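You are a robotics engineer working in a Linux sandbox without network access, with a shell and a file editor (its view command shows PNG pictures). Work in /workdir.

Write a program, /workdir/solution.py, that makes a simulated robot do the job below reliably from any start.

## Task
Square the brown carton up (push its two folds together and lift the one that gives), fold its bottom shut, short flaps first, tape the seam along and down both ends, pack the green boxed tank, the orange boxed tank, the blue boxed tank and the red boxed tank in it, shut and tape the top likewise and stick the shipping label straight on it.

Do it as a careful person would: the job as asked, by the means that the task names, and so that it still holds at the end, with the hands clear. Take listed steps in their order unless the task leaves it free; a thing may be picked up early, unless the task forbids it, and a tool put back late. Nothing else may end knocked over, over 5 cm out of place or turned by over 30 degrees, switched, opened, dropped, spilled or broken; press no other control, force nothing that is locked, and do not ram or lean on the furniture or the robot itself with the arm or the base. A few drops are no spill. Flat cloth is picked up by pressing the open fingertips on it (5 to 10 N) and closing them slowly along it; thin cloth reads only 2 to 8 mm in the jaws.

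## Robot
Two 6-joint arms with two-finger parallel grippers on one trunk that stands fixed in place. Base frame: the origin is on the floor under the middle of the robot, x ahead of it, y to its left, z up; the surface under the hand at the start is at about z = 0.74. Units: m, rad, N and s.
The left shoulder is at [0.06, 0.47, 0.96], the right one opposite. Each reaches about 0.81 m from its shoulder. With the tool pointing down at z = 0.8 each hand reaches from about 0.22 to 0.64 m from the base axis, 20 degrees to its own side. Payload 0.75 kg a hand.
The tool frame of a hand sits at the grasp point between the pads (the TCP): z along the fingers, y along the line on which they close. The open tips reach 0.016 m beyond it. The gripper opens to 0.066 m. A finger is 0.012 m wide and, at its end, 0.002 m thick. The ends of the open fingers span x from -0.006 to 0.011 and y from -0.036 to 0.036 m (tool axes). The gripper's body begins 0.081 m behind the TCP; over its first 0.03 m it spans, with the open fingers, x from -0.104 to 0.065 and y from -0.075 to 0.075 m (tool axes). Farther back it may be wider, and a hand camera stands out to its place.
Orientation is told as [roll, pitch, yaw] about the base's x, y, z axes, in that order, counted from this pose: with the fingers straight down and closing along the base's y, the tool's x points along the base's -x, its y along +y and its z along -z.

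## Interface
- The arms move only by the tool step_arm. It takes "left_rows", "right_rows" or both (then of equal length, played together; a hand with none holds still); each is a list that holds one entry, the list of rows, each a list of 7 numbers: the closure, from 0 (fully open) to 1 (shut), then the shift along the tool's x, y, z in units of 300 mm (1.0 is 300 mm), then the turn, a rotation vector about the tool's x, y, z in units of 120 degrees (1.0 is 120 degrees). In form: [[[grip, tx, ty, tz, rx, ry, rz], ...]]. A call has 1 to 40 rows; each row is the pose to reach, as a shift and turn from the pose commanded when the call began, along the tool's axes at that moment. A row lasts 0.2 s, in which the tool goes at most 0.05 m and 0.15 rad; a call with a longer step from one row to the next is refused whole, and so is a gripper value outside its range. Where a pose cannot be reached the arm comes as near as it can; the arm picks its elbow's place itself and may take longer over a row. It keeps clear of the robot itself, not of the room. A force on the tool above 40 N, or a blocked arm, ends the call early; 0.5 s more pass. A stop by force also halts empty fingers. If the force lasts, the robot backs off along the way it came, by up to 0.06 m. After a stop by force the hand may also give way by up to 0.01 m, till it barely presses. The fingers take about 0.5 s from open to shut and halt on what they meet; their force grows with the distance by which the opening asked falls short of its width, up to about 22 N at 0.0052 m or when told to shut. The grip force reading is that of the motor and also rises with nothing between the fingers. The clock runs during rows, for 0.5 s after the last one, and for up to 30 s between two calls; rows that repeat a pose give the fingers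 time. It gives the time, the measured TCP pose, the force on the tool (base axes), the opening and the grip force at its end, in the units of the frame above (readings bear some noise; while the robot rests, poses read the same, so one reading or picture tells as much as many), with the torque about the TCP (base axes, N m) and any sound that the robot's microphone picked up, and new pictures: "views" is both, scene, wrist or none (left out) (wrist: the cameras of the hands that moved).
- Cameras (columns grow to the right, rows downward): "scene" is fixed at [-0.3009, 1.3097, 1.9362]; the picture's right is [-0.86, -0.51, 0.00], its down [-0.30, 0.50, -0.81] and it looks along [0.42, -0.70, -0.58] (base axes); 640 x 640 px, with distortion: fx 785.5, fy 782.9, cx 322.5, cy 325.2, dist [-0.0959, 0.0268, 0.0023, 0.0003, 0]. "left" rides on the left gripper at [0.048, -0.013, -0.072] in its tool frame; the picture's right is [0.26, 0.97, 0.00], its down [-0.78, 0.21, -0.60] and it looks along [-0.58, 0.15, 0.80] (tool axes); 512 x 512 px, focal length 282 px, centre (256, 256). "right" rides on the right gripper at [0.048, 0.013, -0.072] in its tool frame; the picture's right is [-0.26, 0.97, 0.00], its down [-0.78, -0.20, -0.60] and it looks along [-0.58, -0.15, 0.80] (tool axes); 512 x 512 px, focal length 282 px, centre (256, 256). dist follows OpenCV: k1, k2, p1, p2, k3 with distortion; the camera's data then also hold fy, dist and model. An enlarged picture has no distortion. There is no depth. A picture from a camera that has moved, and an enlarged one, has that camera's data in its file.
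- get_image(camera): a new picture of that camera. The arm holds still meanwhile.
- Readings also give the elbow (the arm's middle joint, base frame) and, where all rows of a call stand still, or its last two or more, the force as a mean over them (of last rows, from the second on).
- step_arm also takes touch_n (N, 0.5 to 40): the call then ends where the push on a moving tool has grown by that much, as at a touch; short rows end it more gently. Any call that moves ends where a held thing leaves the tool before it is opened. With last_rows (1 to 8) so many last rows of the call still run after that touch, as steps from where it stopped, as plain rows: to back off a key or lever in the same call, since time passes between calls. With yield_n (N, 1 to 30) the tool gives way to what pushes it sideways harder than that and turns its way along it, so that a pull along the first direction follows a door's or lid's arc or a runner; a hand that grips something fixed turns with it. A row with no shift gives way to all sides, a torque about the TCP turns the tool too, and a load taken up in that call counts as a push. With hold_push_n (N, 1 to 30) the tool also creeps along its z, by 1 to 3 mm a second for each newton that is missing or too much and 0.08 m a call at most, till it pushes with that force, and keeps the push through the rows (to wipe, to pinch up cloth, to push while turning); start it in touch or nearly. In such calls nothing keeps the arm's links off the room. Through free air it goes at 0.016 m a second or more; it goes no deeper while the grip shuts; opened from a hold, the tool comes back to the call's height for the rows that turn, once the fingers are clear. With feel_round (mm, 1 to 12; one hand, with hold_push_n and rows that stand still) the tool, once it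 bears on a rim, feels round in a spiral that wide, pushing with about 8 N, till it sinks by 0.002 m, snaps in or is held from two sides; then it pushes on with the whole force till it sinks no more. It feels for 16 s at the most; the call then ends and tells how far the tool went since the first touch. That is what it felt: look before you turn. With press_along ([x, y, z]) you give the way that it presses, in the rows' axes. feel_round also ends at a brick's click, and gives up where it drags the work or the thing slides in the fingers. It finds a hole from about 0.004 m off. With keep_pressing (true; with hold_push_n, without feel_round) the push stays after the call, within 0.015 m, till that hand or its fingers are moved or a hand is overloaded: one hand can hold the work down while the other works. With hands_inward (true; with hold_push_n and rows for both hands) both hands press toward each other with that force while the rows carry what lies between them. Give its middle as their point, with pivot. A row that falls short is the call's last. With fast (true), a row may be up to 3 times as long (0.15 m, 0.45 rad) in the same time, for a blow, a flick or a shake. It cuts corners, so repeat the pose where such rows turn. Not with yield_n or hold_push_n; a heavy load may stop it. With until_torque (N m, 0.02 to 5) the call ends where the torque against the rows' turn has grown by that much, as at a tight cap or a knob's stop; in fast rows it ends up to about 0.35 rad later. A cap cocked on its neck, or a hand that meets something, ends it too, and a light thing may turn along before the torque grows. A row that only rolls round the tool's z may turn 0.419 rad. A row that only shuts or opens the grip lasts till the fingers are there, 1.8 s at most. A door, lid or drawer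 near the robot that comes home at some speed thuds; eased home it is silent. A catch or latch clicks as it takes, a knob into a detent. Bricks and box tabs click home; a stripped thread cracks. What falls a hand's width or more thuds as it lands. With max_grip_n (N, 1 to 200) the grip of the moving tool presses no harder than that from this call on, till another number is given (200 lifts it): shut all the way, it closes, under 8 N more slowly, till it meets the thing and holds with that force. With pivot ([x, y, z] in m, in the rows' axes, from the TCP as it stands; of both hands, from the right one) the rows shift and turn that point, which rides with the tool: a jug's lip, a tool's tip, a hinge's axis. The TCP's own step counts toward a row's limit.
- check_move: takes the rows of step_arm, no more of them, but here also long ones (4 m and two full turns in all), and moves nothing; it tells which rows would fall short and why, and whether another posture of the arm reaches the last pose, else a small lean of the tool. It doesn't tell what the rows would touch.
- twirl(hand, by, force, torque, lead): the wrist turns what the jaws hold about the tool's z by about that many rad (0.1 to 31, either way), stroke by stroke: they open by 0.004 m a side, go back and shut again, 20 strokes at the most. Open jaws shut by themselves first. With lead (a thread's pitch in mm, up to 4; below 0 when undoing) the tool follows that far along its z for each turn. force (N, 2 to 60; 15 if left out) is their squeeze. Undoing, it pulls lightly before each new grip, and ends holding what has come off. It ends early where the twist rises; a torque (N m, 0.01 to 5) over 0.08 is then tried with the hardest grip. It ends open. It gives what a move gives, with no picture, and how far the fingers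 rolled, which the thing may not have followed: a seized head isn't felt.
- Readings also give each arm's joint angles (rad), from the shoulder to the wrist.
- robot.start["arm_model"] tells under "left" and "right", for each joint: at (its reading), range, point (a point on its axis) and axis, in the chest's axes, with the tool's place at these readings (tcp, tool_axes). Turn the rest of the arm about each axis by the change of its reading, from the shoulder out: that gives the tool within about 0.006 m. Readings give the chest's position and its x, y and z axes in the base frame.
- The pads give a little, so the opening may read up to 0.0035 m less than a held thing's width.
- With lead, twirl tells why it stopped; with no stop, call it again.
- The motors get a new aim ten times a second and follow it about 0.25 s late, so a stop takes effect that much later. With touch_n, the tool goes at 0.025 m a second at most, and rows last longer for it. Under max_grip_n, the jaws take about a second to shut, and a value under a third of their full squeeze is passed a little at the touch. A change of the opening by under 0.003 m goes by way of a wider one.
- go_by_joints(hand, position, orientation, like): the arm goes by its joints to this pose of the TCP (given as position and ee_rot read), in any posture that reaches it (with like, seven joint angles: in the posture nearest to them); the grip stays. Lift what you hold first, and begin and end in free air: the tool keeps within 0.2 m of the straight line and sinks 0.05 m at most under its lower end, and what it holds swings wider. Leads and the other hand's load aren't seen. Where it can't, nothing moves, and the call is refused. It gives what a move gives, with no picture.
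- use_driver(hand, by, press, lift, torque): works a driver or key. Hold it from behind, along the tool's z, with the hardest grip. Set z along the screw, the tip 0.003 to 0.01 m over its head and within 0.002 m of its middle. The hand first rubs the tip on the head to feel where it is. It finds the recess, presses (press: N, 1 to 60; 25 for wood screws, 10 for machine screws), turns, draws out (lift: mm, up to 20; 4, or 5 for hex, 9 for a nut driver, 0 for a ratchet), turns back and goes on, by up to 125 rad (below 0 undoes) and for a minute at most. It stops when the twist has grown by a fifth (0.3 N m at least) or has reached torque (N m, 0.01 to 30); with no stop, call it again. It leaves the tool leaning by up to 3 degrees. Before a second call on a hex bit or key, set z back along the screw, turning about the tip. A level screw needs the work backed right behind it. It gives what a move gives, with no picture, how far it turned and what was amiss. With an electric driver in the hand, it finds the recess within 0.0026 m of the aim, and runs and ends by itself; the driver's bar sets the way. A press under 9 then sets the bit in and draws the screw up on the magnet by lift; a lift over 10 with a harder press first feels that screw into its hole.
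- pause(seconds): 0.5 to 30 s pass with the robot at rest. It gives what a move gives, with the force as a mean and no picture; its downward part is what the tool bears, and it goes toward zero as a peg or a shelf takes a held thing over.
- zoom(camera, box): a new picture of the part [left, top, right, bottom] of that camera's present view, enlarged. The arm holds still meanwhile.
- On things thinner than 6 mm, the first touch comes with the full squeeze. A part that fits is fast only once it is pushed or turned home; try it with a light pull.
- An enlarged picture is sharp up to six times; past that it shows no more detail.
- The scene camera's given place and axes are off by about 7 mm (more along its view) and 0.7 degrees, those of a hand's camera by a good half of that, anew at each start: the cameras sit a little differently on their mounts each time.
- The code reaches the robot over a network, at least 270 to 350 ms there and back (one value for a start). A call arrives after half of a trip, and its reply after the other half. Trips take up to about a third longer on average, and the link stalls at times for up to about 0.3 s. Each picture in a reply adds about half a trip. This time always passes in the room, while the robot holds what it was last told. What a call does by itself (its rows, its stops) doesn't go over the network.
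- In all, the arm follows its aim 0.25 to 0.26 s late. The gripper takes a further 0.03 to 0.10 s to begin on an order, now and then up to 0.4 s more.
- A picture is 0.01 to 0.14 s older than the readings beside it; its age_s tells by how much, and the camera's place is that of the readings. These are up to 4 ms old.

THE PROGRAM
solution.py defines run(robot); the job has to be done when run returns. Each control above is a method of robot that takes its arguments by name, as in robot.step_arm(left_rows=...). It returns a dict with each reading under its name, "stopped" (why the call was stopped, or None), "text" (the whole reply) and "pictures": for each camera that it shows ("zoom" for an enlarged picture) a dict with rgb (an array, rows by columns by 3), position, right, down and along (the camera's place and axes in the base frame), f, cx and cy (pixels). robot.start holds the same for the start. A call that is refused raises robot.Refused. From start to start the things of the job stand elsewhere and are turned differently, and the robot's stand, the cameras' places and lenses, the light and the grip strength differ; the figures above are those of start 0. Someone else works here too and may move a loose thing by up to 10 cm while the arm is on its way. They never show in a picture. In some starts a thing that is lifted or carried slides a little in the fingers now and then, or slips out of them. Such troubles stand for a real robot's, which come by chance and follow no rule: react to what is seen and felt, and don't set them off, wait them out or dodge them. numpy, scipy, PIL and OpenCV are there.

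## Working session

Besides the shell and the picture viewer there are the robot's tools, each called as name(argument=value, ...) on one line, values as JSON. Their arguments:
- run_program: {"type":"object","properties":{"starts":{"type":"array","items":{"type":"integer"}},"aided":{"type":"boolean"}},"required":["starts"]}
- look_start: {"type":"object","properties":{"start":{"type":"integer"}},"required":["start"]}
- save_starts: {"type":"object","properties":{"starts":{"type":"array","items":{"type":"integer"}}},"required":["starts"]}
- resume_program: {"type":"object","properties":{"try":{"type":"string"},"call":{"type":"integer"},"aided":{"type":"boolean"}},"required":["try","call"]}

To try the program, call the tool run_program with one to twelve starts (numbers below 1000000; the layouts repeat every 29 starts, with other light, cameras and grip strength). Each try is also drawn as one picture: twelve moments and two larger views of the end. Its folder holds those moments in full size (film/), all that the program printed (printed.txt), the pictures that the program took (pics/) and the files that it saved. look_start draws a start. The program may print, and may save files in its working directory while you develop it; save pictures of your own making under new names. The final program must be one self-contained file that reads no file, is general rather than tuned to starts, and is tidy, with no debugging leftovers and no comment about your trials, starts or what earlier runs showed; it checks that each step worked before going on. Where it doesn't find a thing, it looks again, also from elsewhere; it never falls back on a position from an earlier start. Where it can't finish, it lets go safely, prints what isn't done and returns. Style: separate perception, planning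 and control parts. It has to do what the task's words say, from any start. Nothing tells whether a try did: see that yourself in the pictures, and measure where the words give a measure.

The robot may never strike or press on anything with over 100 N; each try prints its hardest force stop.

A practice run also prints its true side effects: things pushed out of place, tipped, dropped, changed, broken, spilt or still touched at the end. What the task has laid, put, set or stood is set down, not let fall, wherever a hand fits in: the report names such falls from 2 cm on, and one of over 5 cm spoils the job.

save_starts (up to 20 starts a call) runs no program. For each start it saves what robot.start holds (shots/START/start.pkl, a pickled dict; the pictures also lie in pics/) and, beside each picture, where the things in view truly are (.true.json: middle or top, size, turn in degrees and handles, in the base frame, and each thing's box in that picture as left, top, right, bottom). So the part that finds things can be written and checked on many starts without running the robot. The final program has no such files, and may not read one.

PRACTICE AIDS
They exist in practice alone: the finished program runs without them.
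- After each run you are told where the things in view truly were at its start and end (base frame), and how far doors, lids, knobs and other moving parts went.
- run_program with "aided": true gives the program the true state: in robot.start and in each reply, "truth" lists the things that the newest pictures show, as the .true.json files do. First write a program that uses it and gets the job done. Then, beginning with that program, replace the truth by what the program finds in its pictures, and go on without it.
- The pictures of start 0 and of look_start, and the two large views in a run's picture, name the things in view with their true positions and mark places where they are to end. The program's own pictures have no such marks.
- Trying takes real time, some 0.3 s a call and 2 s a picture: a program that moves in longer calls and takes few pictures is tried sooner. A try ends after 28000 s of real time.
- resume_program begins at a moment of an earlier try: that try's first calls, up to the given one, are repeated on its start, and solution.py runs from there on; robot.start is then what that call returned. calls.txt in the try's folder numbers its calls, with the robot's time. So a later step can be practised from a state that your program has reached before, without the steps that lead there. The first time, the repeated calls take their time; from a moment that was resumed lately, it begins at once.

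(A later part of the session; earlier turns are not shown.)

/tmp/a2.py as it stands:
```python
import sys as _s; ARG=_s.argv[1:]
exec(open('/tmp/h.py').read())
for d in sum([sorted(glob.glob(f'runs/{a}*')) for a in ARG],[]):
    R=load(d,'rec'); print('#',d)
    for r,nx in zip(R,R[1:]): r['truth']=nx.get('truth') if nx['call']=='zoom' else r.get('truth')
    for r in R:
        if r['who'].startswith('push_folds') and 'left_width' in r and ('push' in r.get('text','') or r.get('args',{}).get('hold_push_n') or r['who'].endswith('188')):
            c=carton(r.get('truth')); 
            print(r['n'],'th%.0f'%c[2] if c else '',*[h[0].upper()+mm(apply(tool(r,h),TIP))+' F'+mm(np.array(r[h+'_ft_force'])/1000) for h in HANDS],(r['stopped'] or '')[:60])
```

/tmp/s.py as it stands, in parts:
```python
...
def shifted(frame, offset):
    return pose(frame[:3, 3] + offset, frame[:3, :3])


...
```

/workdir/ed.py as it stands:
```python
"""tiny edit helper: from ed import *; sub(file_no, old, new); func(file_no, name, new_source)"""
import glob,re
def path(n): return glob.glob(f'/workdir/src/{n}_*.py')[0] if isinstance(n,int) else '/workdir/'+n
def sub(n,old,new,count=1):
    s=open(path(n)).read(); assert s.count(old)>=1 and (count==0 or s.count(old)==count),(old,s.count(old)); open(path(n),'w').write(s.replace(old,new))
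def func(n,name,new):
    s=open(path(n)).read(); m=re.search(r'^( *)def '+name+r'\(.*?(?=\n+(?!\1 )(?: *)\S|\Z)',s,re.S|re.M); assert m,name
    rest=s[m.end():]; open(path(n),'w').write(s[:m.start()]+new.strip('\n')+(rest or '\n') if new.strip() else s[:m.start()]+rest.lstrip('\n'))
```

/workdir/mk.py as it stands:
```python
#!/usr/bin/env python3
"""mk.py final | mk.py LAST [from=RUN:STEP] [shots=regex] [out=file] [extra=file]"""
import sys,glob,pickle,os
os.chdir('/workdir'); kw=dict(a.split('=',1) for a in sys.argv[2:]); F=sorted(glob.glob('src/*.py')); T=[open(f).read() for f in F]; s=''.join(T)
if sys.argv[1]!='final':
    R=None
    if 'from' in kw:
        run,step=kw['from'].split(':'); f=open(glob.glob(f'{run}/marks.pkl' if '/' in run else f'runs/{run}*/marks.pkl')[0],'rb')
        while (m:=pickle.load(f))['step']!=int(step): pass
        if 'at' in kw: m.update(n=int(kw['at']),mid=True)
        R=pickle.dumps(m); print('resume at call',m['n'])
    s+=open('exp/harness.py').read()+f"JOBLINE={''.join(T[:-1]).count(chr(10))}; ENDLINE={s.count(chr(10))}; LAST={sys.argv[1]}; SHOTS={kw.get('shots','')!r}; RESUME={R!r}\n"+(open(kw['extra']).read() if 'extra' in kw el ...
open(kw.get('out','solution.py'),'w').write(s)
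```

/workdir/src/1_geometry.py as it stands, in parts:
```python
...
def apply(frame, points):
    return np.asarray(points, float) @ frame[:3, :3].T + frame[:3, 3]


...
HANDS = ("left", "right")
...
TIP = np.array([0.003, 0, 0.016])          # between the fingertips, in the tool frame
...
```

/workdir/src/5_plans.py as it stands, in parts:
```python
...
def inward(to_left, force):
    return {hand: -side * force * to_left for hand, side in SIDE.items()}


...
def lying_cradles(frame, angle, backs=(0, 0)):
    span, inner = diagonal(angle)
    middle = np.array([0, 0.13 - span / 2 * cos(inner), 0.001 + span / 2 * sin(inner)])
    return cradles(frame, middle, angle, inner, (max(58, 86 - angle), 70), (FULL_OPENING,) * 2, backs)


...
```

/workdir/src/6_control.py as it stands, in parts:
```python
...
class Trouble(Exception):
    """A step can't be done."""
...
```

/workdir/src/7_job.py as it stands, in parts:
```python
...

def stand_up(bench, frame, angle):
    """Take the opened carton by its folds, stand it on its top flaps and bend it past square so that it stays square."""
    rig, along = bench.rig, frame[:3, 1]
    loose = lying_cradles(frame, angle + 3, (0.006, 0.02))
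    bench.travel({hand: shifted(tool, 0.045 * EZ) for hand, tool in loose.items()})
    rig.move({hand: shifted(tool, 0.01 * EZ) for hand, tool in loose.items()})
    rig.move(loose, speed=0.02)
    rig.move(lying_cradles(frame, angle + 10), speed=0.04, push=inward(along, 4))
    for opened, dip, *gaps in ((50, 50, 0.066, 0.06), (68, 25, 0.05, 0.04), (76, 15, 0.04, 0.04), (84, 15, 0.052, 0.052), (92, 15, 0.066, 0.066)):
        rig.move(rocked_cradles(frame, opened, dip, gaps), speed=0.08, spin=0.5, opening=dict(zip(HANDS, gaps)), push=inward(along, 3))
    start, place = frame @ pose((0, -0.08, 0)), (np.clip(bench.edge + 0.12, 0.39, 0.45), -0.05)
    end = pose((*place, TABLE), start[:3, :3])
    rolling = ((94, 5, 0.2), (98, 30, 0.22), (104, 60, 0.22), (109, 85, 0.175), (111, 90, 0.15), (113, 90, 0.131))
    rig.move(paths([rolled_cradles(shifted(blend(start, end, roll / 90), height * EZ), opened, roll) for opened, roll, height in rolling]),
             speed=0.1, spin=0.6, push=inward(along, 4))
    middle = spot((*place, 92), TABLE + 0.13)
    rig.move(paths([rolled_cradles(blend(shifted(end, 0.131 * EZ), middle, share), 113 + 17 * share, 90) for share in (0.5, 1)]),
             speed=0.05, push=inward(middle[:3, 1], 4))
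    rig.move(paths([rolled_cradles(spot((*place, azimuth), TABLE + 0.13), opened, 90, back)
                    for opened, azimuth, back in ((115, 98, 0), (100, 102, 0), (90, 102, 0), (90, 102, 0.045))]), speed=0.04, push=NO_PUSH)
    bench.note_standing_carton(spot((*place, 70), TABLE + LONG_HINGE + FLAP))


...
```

View /tmp/m.png

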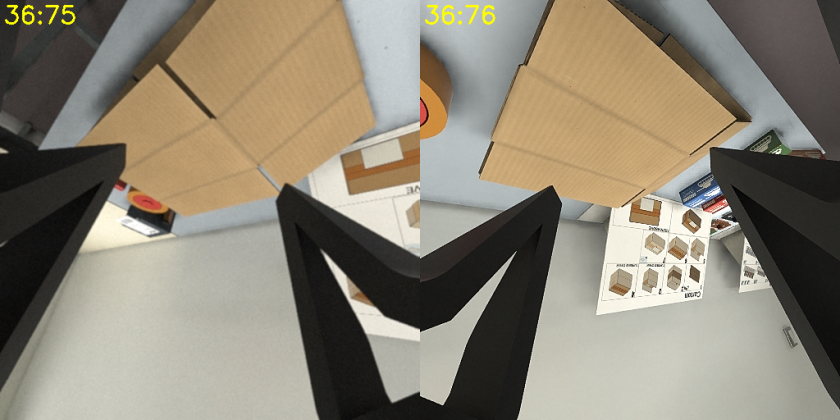

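```bash
cd /workdir; python3 /tmp/a2.py $(ls runs | grep -E '^06[01]_') 2>&1 | cut -c1-200; cat > /tmp/e2.py <<'EOF'
from ed import *
sub(5,'(max(58, 86 - angle), 70)','(np.clip(58, 86 - angle, 90 - angle), 70)')
sub(7,'''opening=dict(zip(HANDS, gaps)), push=inward(along, 3))
''','''opening=dict(zip(HANDS, gaps)), push=inward(along, 3))
        check_hold(rig, along)
''')
sub(7,'''def stand_up(bench''','''def check_hold(rig, to_left):
    """Hands that press toward each other go past their goals once nothing is between them."""
    left, right = (rig[hand].tip - apply(rig[hand].goal, TIP) for hand in HANDS)
    if (right - left) @ to_left > 0.009:
        raise Trouble("the carton has slipped from the fingers")


def stand_up(bench''')
EOF
PYTHONPATH=. python3 /tmp/e2.py; ./lint.py; ./v.py calls 061:35 'turn_over' ctw | cut -c1-120; cat two.sh; sed -n 1,200p loc.py | cut -c1-220 | head -50
```

```text
# runs/060_start0
59 th2 L445,206,744 F-5,18,1 R449,-214,765 F-6,-19,1 
60 th2 L450,206,744 F-7,23,0 R454,-212,762 F-7,-24,2 
61 th8 L454,206,741 F-7,30,2 R461,-212,761 F-7,-29,3 
62 th8 L450,205,742 F5,12,2 R451,-213,759 F7,-11,-2 
# runs/060_start12
72 th10 L455,204,748 F-4,18,1 R458,-214,766 F-4,-18,0 
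73 th11 L459,204,751 F-7,24,2 R463,-214,768 F-6,-25,3 
74 th9 L465,204,749 F-7,30,2 R469,-215,766 F-7,-29,4 
75 th7 L457,204,743 F6,13,-3 R461,-215,763 F6,-11,-2 
# runs/060_start13
83 th2 L404,161,744 F-6,20,0 R416,-259,762 F-3,-18,0 
84 th10 L408,161,744 F-6,24,1 R421,-258,764 F-5,-24,2 
85 th8 L412,161,742 F-8,30,1 R423,-260,761 F-6,-30,3 
86 th8 L408,162,741 F5,11,0 R419,-259,760 F6,-11,-2 
# runs/060_start14
59 th8 L442,196,747 F-6,16,0 R449,-226,762 F-5,-17,2 
60 th10 L445,196,746 F-7,24,1 R454,-225,761 F-6,-24,4 
61 th8 L450,196,744 F-9,30,0 R460,-226,758 F-7,-32,4 
62 th7 L445,197,743 F6,11,0 R451,-225,756 F6,-11,-3 
# runs/060_start16
88 th2 L399,216,743 F-3,18,0 R413,-204,763 F-5,-20,1 
89 th9 L402,217,743 F-5,24,2 R418,-203,763 F-6,-25,3 
90 th8 L406,217,742 F-6,30,2 R422,-203,760 F-7,-30,3 
91 th8 L403,217,741 F5,11,2 R414,-203,759 F7,-9,-3 
# runs/060_start17
59 th2 L423,199,743 F-2,20,-2 R375,-219,762 F-6,-20,1 
60 th9 L426,200,745 F-3,23,-1 R379,-217,763 F-8,-26,4 
61 th9 L429,200,747 F-3,29,1 R382,-218,760 F-9,-31,3 
62 th8 L425,200,742 F4,13,-1 R376,-217,761 F3,-10,-2 
# runs/060_start18
109 th2 L453,95,747 F-7,21,0 R467,-325,762 F-2,-16,-1 
110 th10 L459,94,747 F-8,25,1 R471,-325,765 F-4,-22,2 
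111 th2 L466,93,744 F0,0,0 R476,-326,766 F-1,-1,-1 stopped in row 9 (right hand): the arm was blocked (hand on 
142 th2 L461,106,747 F-7,20,0 R460,-314,763 F-2,-17,-1 
143 th2 L468,106,747 F-8,25,1 R465,-315,766 F-4,-22,3 
144 th2 L475,104,745 F-1,0,-1 R468,-315,765 F-2,0,0 stopped in row 12 (right hand): the arm was blocked (hand on
201 th2 L462,108,744 F-6,20,1 R457,-311,763 F-2,-17,0 
202 th2 L467,108,743 F-7,25,1 R463,-311,766 F-6,-22,1 
203 th5 L476,107,743 F4,-3,2 R468,-313,765 F3,0,0 stopped in row 7 (right hand): the arm was blocked (hand on 
234 th2 L459,112,745 F-7,21,1 R458,-307,762 F-3,-17,0 
235 th10 L466,111,746 F-7,24,1 R463,-307,765 F-6,-23,4 
236 th2 L474,110,743 F2,-1,0 R467,-309,763 F-2,-1,0 stopped in row 7 (right hand): the arm was blocked (hand on 
# runs/060_start3
105 th9 L445,244,741 F-4,16,2 R451,-174,766 F-7,-19,3 
106 th8 L449,245,741 F-5,22,3 R456,-173,763 F-6,-24,3 
107 th6 L455,246,741 F-7,29,4 R462,-174,759 F-7,-31,3 
108 th5 L451,244,740 F6,12,5 R451,-175,757 F6,-9,-4 
# runs/060_start4
73 th2 L452,139,744 F-7,19,-1 R454,-281,763 F-2,-17,-1 
74 th2 L457,138,743 F-7,25,0 R459,-280,767 F-6,-23,2 
75 th9 L465,138,742 F-8,30,3 R463,-281,764 F-6,-29,4 
76 th8 L457,139,741 F7,10,1 R457,-279,762 F6,-12,-2 
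# runs/061_start18
115 th2 L412,132,747 F-6,20,0 R426,-287,762 F-4,-18,0 
116 th10 L416,131,747 F-7,26,2 R431,-287,765 F-6,-24,4 
117 th9 L422,130,743 F-8,31,2 R436,-287,764 F-6,-29,4 
118 th9 L415,132,742 F6,11,0 R431,-286,762 F6,-13,-3 
# runs/061_start30
# runs/061_start31
# runs/061_start32
91 th2 L386,231,741 F-6,18,4 R427,-186,765 F-3,-20,1 
92 th2 L388,231,741 F-7,22,3 R432,-185,762 F-4,-25,1 
93 th7 L391,231,741 F-12,31,10 R434,-186,760 F-4,-29,4 
94 th7 L391,230,741 F3,12,3 R426,-187,756 F6,-11,-4 
# runs/061_start34
59 th2 L408,210,744 F-4,19,-2 R406,-212,761 F-5,-20,0 
60 th9 L411,210,746 F-5,24,1 R411,-211,764 F-6,-25,3 
61 th8 L414,210,745 F-6,30,1 R414,-212,761 F-8,-31,3 
62 th8 L408,209,742 F5,11,0 R406,-212,760 F5,-11,-2 
# runs/061_start35
59 th2 L406,176,756 F-2,4,0 R404,-172,769 F-4,-3,0 
88 th3 L419,217,746 F-2,18,-1 R405,-204,760 F-6,-19,1 
89 th10 L424,216,749 F-3,23,1 R410,-203,761 F-8,-25,3 
90 th9 L426,217,749 F-4,27,2 R413,-202,760 F-6,-28,2 
91 th8 L420,217,745 F5,12,-2 R404,-203,758 F5,-9,-2 
# runs/061_start36
63 th2 L412,201,741 F-6,18,2 R427,-218,761 F-4,-20,1 
64 th9 L416,201,742 F-7,23,1 R431,-217,761 F-5,-24,4 
65 th8 L421,202,741 F-9,31,8 R435,-217,758 F-6,-31,4 
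66 th8 L420,202,742 F6,10,4 R429,-217,757 F6,-11,-2 
133 th11 L414,213,743 F-5,18,1 R419,-203,767 F-6,-20,3 
134 th11 L417,214,745 F-6,24,2 R422,-203,767 F-7,-25,4 
135 th10 L420,214,744 F-7,28,2 R425,-203,763 F-8,-30,6 
136 th9 L417,213,742 F6,12,0 R421,-203,764 F6,-10,-1 
# runs/061_start37
59 th2 L431,108,749 F-6,22,1 R424,-311,758 F-3,-18,-1 
60 th10 L437,108,749 F-6,24,2 R428,-310,761 F-5,-23,3 
61 th5 L444,109,744 F0,1,0 R431,-312,760 F-2,-2,1 stopped in row 12 (right hand): the arm was blocked (hand on
91 th2 L428,106,748 F-6,20,1 R421,-313,763 F-4,-17,0 
92 th10 L434,105,748 F-7,25,1 R425,-313,764 F-4,-24,3 
93 th9 L437,105,744 F-7,28,0 R426,-313,762 F-5,-28,4 
94 th8 L431,107,744 F7,10,0 R424,-311,761 F6,-12,-2 
# runs/061_start38
# runs/061_start39
113 th2 L407,119,743 F-6,21,0 R414,-304,758 F-2,-18,-2 
114 th9 L411,118,742 F-7,26,2 R419,-304,761 F-4,-23,3 
115 th9 L415,117,742 F-7,32,5 R422,-304,761 F-5,-30,3 
116 th8 L411,118,742 F7,10,2 R419,-303,760 F5,-11,-3 
# runs/061_start40
75 th9 L419,144,747 F-6,19,1 R423,-276,759 F-3,-18,1 
76 th9 L423,143,745 F-6,24,1 R428,-275,761 F-6,-23,3 
77 th8 L428,143,742 F-8,31,2 R433,-276,758 F-4,-30,3 
78 th7 L423,145,743 F5,11,1 R426,-274,756 F6,-12,-4 
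# runs/061_start45
unused: set()
search unused {'merit'}
2105 lines; longest 149 ; over 140: 4
# 35
252 463 C410,-50,871 az168 th87.6 t0 L175,169,214 w65.8 R-222,103,213 w11.8  
254 464 C410,-50,871 az168 th87.6 t0 L106,0,-9 w65.8 R-108,1,-10 w11.8  
255 465 C413,-54,871 az167 th87.6 t0 L86,1,-9 w65.8 R-91,-2,-14 w11.8  
256 466 C414,-53,871 az167 th87.6 t0 L86,0,-9 w65.8 R-90,-1,-14 w11.8  
257 467 C414,-52,976 az168 th87.6 t3 L84,1,99 w65.8 R-85,0,96 w11.8  
258 468 C404,-50,961 az168 th87.6 t2 L84,-1,100 w65.8 R-85,-1,96 w11.9  
259 470 C410,-19,792 az176 th87.6 t0 L119,13,-64 w65.8 R-53,-27,-68 w11.8  
260 472 C410,-19,792 az176 th87.6 t0 L139,12,-69 w65.8 R-69,-27,-70 w11.8  
261 475 C410,-19,792 az176 th87.6 t0 L105,2,8 w65.8 R-108,1,7 w65.9  
#!/bin/bash
# two.sh A B [args]: two local layouts side by side
a=$1; b=$2; shift 2
(./loc.py $a "$@" > /tmp/la.txt 2>&1 & ./loc.py $b "$@" > /tmp/lb.txt 2>&1; wait); cat /tmp/la.txt; echo ======; cat /tmp/lb.txt
#!/usr/bin/env python3
"""loc.py [layout] [key=value..]: run /tmp/s.py on the local replica (folder /tmp/L<layout>); t=1,2,3 draws those times; v=az,el,span"""
import sys,os,time,traceback,pickle; sys.path.insert(0,'/workdir/sim')
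os.environ['OMP_NUM_THREADS']=os.environ['OPENBLAS_NUM_THREADS']='1'
import replica,numpy as np
kw=dict(a.split('=') for a in sys.argv[1:] if '=' in a); pos=[a for a in sys.argv[1:] if '=' not in a]
times=kw.pop('t',None); views=kw.pop('v','20,35,0.8'); cols=int(kw.pop('cols',4)); px=int(kw.pop('n',330)); quiet=kw.pop('q',None); src=kw.pop('src','/tmp/s.py'); at=eval(kw.pop('c','(.42,0,.86)'))
d=f'/tmp/L{pos[0]}'+kw.pop('d',''); os.makedirs(d,exist_ok=True); os.chdir(d)
r=replica.Robot(int(pos[0]),**{k:eval(v) for k,v in kw.items()}); t0=time.time()
if 'show' in pos: r.frames=pickle.load(open('frames.pkl','rb'))
else:
    S={'LOCAL':True,'SIM':r}; exec(compile(open(src).read(),src,'exec'),S); exec(compile(open('/workdir/sim/fake.py').read(),'fake','exec'),S)
    if S['RESUME']: r.restore(pickle.loads(S['RESUME'])['sim'])
    try: S['run'](r)
    except Exception: traceback.print_exc(limit=-3)
    print(*[l.strip() for l in open('log.txt')][-int(quiet or 200):],sep=' | ')
    print('TIGHT',*[f'{a}{b}.{c}={v:.0f}' for (a,b,c),v in S['TIGHT'].items()]); r.report(); print(f'sim {r.d.time:.0f}s wall {time.time()-t0:.0f}s'); pickle.dump(r.frames,open('frames.pkl','wb'))
if times:
    T=np.linspace(*eval(times.replace(':',','))) if ':' in times else eval('['+times+']')
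    r.film(T,cols,px,views=[dict(zip(('az','el','span'),eval(v)),at=at) for v in views.split('/')])
```

```bash
cd /workdir; PYTHONPATH=. python3 -c "
from ed import *
sub(7,'(26, 24, 28, 26, 30, 24)','(26, 24, 27, 23, 29, 25)')"
cat > /tmp/x1.py <<'EOF'
_lc=lying_cradles; _n=[0]
def lying_cradles(frame,angle,backs=(0,0)):
    t=_lc(frame,angle,backs)
    if sys._getframe(1).f_code.co_name=='stand_up':
        _n[0]+=1
        if _n[0]<=2: t['left']=shifted(t['left'],np.array([0,-.012,.016]))
    return t
EOF
./mk.py 8 out=/tmp/s.py extra=/tmp/x1.py; ./two.sh 16 9; ./v.py calls L:16 'stand_up|let_go' actw | cut -c1-150; ./v.py calls L:9 'stow_tank' alwk | cut -c1-150
```

```text
Setback: the carton has slipped from the fingers.
STEP 0 call 0 0s | seen 9s [358 56] 14 [2] | STEP 1 call 4 edge 245 9s | seen 62s [385 69] 2 [2] | seen 94s [385 53] 1 [22] | SETBACK 52 the carton has slipped from the fingers square_up:297 stand_up:241 check_hold:228 | seen 116s [387 73] 1 [23] | seen 138s [385 72] 1 [2] | seen 170s [388 55] 2 [22] | seen 206s [383 -64] 73 [4 0 0 0 0 0 0 0 0] | STEP 2 call 94 206s | seen 229s [382 -63] 74 [-1 0 90 0 91 0 0 0 0] | seen 247s [398 -57] 105 [0 0 90 0 91 0 0 0 0] | seen 267s [404 -57] 138 [-1 0 90 0 91 0 0 0 0] | STEP 3 call 141 319s | seen 329s [398 -60] 139 [-1 70 90 68 92 0 0 0 0] | seen 348s [399 -60] 138 [-1 70 90 68 92 0 0 0 0] | seen 451s [404 -65] 139 [2 90 90 90 90 -1 0 2 0] | STEP 4 call 193 451s | seen 455s [400 -67] 139 [2 90 90 90 90 -1 0 2 0] | seen 474s [408 -50] 169 [-1 90 90 90 90 -1 0 2 0] | seen 510s [414 -15] 179 [2 -1 0 2 0 90 90 90 90] | STEP 5 call 217 510s | seen 513s [415 -12] 178 [2 -1 0 2 0 90 90 90 90] | seen 551s [413 -13] 179 [2 -34 0 -33 0 90 90 90 90] | seen 582s [414 -12] 178 [2 -34 0 -33 0 90 90 90 90] | seen 619s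 [415 -15] 178 [2 -34 0 -33 0 90 90 90 90] | seen 656s [416 -16] 179 [2 -34 0 -33 0 90 90 90 90] | STEP 6 call 293 674s | seen 677s [415 -15] 179 [2 -33 0 -33 0 90 90 90 90] | seen 701s [407 -55] 138 [2 -22 0 -23 0 90 90 90 90] | seen 727s [409 -55] 138 [2 -22 91 -23 91 90 90 90 90] | STEP 7 call 336 780s | seen 789s [410 -56] 138 [2 71 91 68 91 90 90 90 90] | seen 808s [408 -55] 137 [2 70 91 68 91 90 90 90 90] | seen 907s [409 -56] 138 [2 90 90 90 90 90 90 90 90] | STEP 8 call 387 907s | seen 912s [409 -58] 138 [2 90 90 90 90 90 90 90 90] | seen 927s [408 -55] 138 [2 90 90 90 90 90 90 90 90] | seen 981s [411 -56] 138 [2 90 90 90 90 90 90 90 90] | FAIL 423 Trouble("the label isn't straight on the carton") stick_label:670 986s
TIGHT 264l.q2=8 425r.s=11
CONTACTS left.finger0~tank.green@15.3-638.0 left.finger1~tank.green@15.3-562.8 left.finger0~tank.blue@29.1-669.7 left.finger1~tank.blue@29.1-638.4 left.finger1~table@71.4-149.3 right.finger1~table@71.4-149.3 left.finger0~table@177.1-178.3 carton.front-bottom~right.cam@277.0-285.8 carton~gun.roller@363.9-869.0 carton~gun.plate2@370.0-871.2 carton~gun.roll@414.3-874.1 carton~tank.green@562.0-985.5 left.finger0~tank.orange@578.6-602.9 left.finger1~tank.orange@578.6-669.7 tank.green~tank.orange@595.6-597.8 carton~tank.orange@601.0-985.5 tank.blue~tank.orange@630.7-633.0 tank.blue~tank.green@634.9-635.7 carton~tank.blue@636.9-985.5 left.finger0~tank.red@652.3-668.6 left.finger1~tank.red@652.3-668.6 carton~tank.red@668.7-985.5 carton.back-top~left.bracket@684.9-693.3 carton.front-top~right.bracket@685.0-693.1
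MOVED carton 183 green 421 orange 409 blue 363 red 452
sim 986s wall 138s
======
Setback: the carton has slipped from the fingers.
STEP 0 call 0 0s | seen 9s [440 70] 0 [2] | STEP 1 call 4 edge 245 9s | seen 30s [417 60] 1 [2] | seen 66s [416 45] 1 [22] | SETBACK 35 the carton has slipped from the fingers square_up:297 stand_up:241 check_hold:228 | seen 87s [414 64] 1 [22] | seen 109s [414 64] 0 [2] | seen 142s [416 48] 0 [22] | seen 177s [380 -65] 73 [4 0 0 0 0 0 0 0 0] | STEP 2 call 77 177s | seen 200s [383 -68] 73 [0 0 90 0 91 0 0 0 0] | seen 218s [395 -66] 105 [0 0 90 0 91 0 0 0 0] | seen 238s [405 -64] 138 [-1 0 90 0 91 0 0 0 0] | STEP 3 call 124 291s | seen 300s [402 -67] 139 [-2 69 90 68 92 0 0 0 0] | seen 322s [400 -70] 139 [-2 69 90 68 91 0 0 0 0] | seen 424s [403 -76] 140 [2 90 90 90 90 -1 0 1 0] | STEP 4 call 178 424s | seen 428s [403 -74] 139 [2 90 90 90 90 -1 0 1 0] | seen 447s [408 -48] 169 [0 90 90 90 90 -1 0 1 0] | seen 484s [413 -15] 178 [2 -1 0 1 0 90 90 90 90] | STEP 5 call 202 484s | seen 486s [416 -15] 179 [2 -1 0 1 0 90 90 90 90] | seen 524s [414 -13] 178 [2 -33 0 -34 0 90 90 90 90] | seen 556s [413 -14] 178 [2 -33 0 -34 0 90 90 90 90] | seen 592s [414 -13] 178 [2 -33 0 -34 0 90 90 90 90] | seen 629s [416 -16] 178 [2 -33 0 -34 0 90 90 90 90] | STEP 6 call 284 646s | seen 649s [414 -15] 179 [2 -32 0 -34 0 90 90 90 90] | seen 673s [410 -65] 138 [2 -21 0 -24 0 90 90 90 90] | seen 699s [408 -65] 138 [2 -21 90 -24 92 90 90 90 90] | STEP 7 call 327 752s | seen 761s [407 -64] 138 [2 71 90 68 92 90 90 90 90] | seen 783s [410 -63] 138 [2 70 90 68 92 90 90 90 90] | seen 884s [412 -65] 138 [2 90 90 90 90 90 90 90 90] | STEP 8 call 381 884s | seen 889s [409 -66] 137 [2 90 90 90 90 90 90 90 90] | seen 904s [411 -64] 138 [2 90 90 90 90 90 90 90 90] | seen 957s [412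 -64] 138 [2 90 90 90 90 90 90 90 90] | FAIL 417 Trouble("the label isn't straight on the carton") stick_label:670 961s
TIGHT 359r.s=12 366r.s=11 264l.q2=6 425r.s=11 649l.far=18 649l.q2=7 650l.far=19 650l.q2=7 655l.far=17 655l.q2=7
CONTACTS feeder~gun.roller@39.9-779.2 left.finger1~table@42.8-120.4 right.finger1~table@42.9-120.4 left.finger0~table@148.1-149.3 carton.front-bottom~right.cam@249.4-257.1 carton.front~right.bracket@278.7-278.9 carton~gun.roller@337.3-845.9 carton~gun.plate2@343.6-805.5 carton~gun.roll@387.6-850.9 left.finger0~tank.green@518.8-610.4 left.finger1~tank.green@518.8-539.7 carton~tank.green@537.7-961.4 left.finger1~tank.orange@552.5-641.6 left.finger0~tank.orange@552.5-573.9 tank.green~tank.orange@566.6-568.7 carton~tank.orange@571.9-961.4 left.finger0~tank.blue@588.3-641.5 left.finger1~tank.blue@588.3-610.7 tank.blue~tank.orange@603.2-605.3 tank.blue~tank.green@607.3-608.1 carton~tank.blue@609.3-961.4 left.finger0~tank.red@624.7-640.4 left.finger1~tank.red@624.7-640.4 carton~tank.red@640.5-961.4 carton.front-top~right.bracket@656.7-664.9 carton.back-top~left.bracket@656.7-665.1
MOVED carton 221 gun 9 green 433 orange 380 blue 379 red 505
sim 961s wall 135s
# 9
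219 560 K-14,-35,190/-0 L-41,-35,200 w52.0  
220 561 K-12,-35,25/-0 L-40,-35,30 w52.0  
221 564 K-12,-36,25/-0 L-40,-35,30 w51.9  
222 564 K-12,-36,25/-0 L-40,-35,30 w51.9  
223 564 K-12,-36,25/-0 L-40,-35,30 w51.9  
224 566 K-13,-36,6/-0 L-41,-36,12 w52.0  
225 566 K-13,-36,-12/-0 L-41,-36,-7 w52.0  
226 566 K-13,-36,-25/-0 L-41,-36,-20 w52.0  
227 570 K-13,-35,-27/-0 L-41,-36,-20 w58.0  
228 571 K-13,-35,-27/-0 L-42,-36,35 w58.0  
229 572 K-13,-35,-27/-0 L-38,-39,205 w58.0  
237 560 K-13,-35,-27/-0 K-16,38,185/-0 L-41,36,191 w52.0  
238 561 K-13,-35,-27/-0 K-13,36,32/-0 L-40,34,33 w52.0  
239 566 K-13,-35,-27/-0 K-13,36,10/-0 L-40,34,11 w52.0  
240 566 K-13,-34,-27/-0 K-13,36,-8/-0 L-40,34,-7 w52.0  
241 566 K-11,-88,-26/3 K-14,-33,-8/-0 L-41,-35,-7 w52.0  
242 566 K-11,-89,-26/4 K-14,39,-8/-0 L-40,37,-6 w52.0  
243 566 K-11,-89,-26/4 K-14,39,-20/-0 L-41,37,-19 w52.0  
244 570 K-11,-89,-26/4 K-13,37,-27/-0 L-41,37,-19 w58.0  
245 571 K-11,-89,-26/4 K-13,37,-27/-0 L-41,37,34 w58.0  
246 572 K-11,-89,-26/4 K-13,37,-27/-0 L-40,35,194 w58.0  
256 560 K-11,-89,-26/4 K-13,37,-27/-0 K-13,-27,189/-0 L-42,-27,200 w52.0  
257 561 K-11,-89,-26/4 K-13,37,-27/-0 K-9,-29,25/-0 L-40,-29,30 w52.0  
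258 564 K-11,-89,-26/4 K-13,37,-27/-0 K-10,-29,25/-0 L-40,-30,30 w52.0  
259 566 K-11,-89,-26/4 K-13,37,-27/-0 K-10,-29,4/-0 L-40,-30,9 w52.0  
260 566 K-11,-89,-26/4 K-13,37,-27/-0 K-10,-29,-14/-0 L-40,-30,-9 w52.0  
261 566 K-11,-89,-26/4 K-13,90,-26/-3 K-10,34,-12/-0 L-40,34,-7 w52.0  
262 566 K-11,-91,-26/4 K-13,90,-26/-3 K-11,-35,-14/-0 L-41,-36,-8 w52.0  
263 566 K-11,-97,-26/5 K-13,90,-26/-3 K-12,-34,-24/-0 L-42,-35,-19 w52.0  
264 570 K-11,-98,-26/3 K-12,91,-26/-3 K-12,-31,-27/-1 L-42,-35,-19 w57.9  
265 571 K-11,-98,-26/3 K-12,91,-26/-3 K-12,-32,-27/-0 L-40,-37,32 w58.0  
266 572 K-11,-98,-26/3 K-12,91,-26/-3 K-12,-32,-27/-0 L-39,-38,202 w58.0  
276 560 K-11,-98,-26/3 K-12,91,-26/-3 K-12,-32,-27/-0 K-20,33,190/-0 L-43,34,200 w52.0  
277 561 K-11,-98,-26/3 K-12,91,-26/-3 K-12,-32,-27/-0 K-15,31,26/-0 L-39,30,30 w52.0  
278 564 K-11,-98,-26/3 K-12,91,-26/-3 K-12,-32,-27/-0 K-16,31,26/-0 L-40,30,30 w52.0  
279 566 K-11,-98,-26/3 K-12,91,-26/-3 K-12,-32,-27/-0 K-16,31,5/-0 L-40,30,9 w52.0  
280 566 K-11,-98,-26/3 K-12,91,-26/-3 K-12,-32,-27/-0 K-16,31,-13/-0 L-40,30,-9 w52.0  
281 566 K-11,-98,-26/3 K-12,93,-26/-4 K-12,-33,-27/1 K-16,30,-24/-0 L-41,29,-19 w52.0  
282 570 K-11,-99,-26/3 K-11,95,-26/-1 K-11,-37,-27/3 K-16,28,-27/-0 L-41,29,-20 w57.9  
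283 571 K-11,-99,-26/3 K-11,95,-26/-0 K-11,-37,-27/3 K-16,28,-27/-0 L-41,30,32 w58.0  
284 572 K-11,-99,-26/3 K-11,95,-26/-0 K-11,-37,-27/3 K-16,28,-27/-0 L-40,29,202 w58.0  
```

```bash
cd /workdir; PYTHONPATH=. python3 -c "
from ed import *
sub(5,'([-0.036], [0.034, -0.036, 0.036], [-0.03, 0.036, -0.036], [0.03])','([-0.036], [0.034, -0.04, 0.038], [-0.027, 0.04, -0.037], [0.028])')"
./mk.py 5 out=/tmp/s.py from=/tmp/L9:5; ./loc.py 9 d=b q=1; ./v.py calls L:9b 'stow_tank' lwk | cut -c1-150 | grep -E ' 56[16] '; ls -la runs | grep L_ | head -3; ./mk.py 8
```

```text
resume at call 202
STEP 6 call 281 643s
TIGHT 566l.q2=8 570l.q2=8
CONTACTS left.finger0~tank.green@518.8-610.6 left.finger1~tank.green@518.8-536.4 carton~tank.green@535.5-642.5 left.finger0~tank.orange@550.5-572.3 left.finger1~tank.orange@550.5-638.5 tank.green~tank.orange@564.8-567.0 carton~tank.orange@570.3-642.5 left.finger0~tank.blue@586.5-638.5 left.finger1~tank.blue@586.5-610.9 tank.blue~tank.orange@603.3-605.5 tank.blue~tank.green@607.5-608.3 carton~tank.blue@609.5-642.5 left.finger0~tank.red@622.9-637.4 left.finger1~tank.red@622.9-637.4 carton~tank.red@636.7-642.5
MOVED carton 176 gun 9 green 346 orange 401 blue 309 red 471
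sim 643s wall 18s
lrwxrwxrwx   1 agent agent    7 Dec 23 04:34 L_start0 -> /tmp/L0
lrwxrwxrwx   1 agent agent    7 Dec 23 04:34 L_start1 -> /tmp/L1
lrwxrwxrwx   1 agent agent    7 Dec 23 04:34 L_start2 -> /tmp/L2
```

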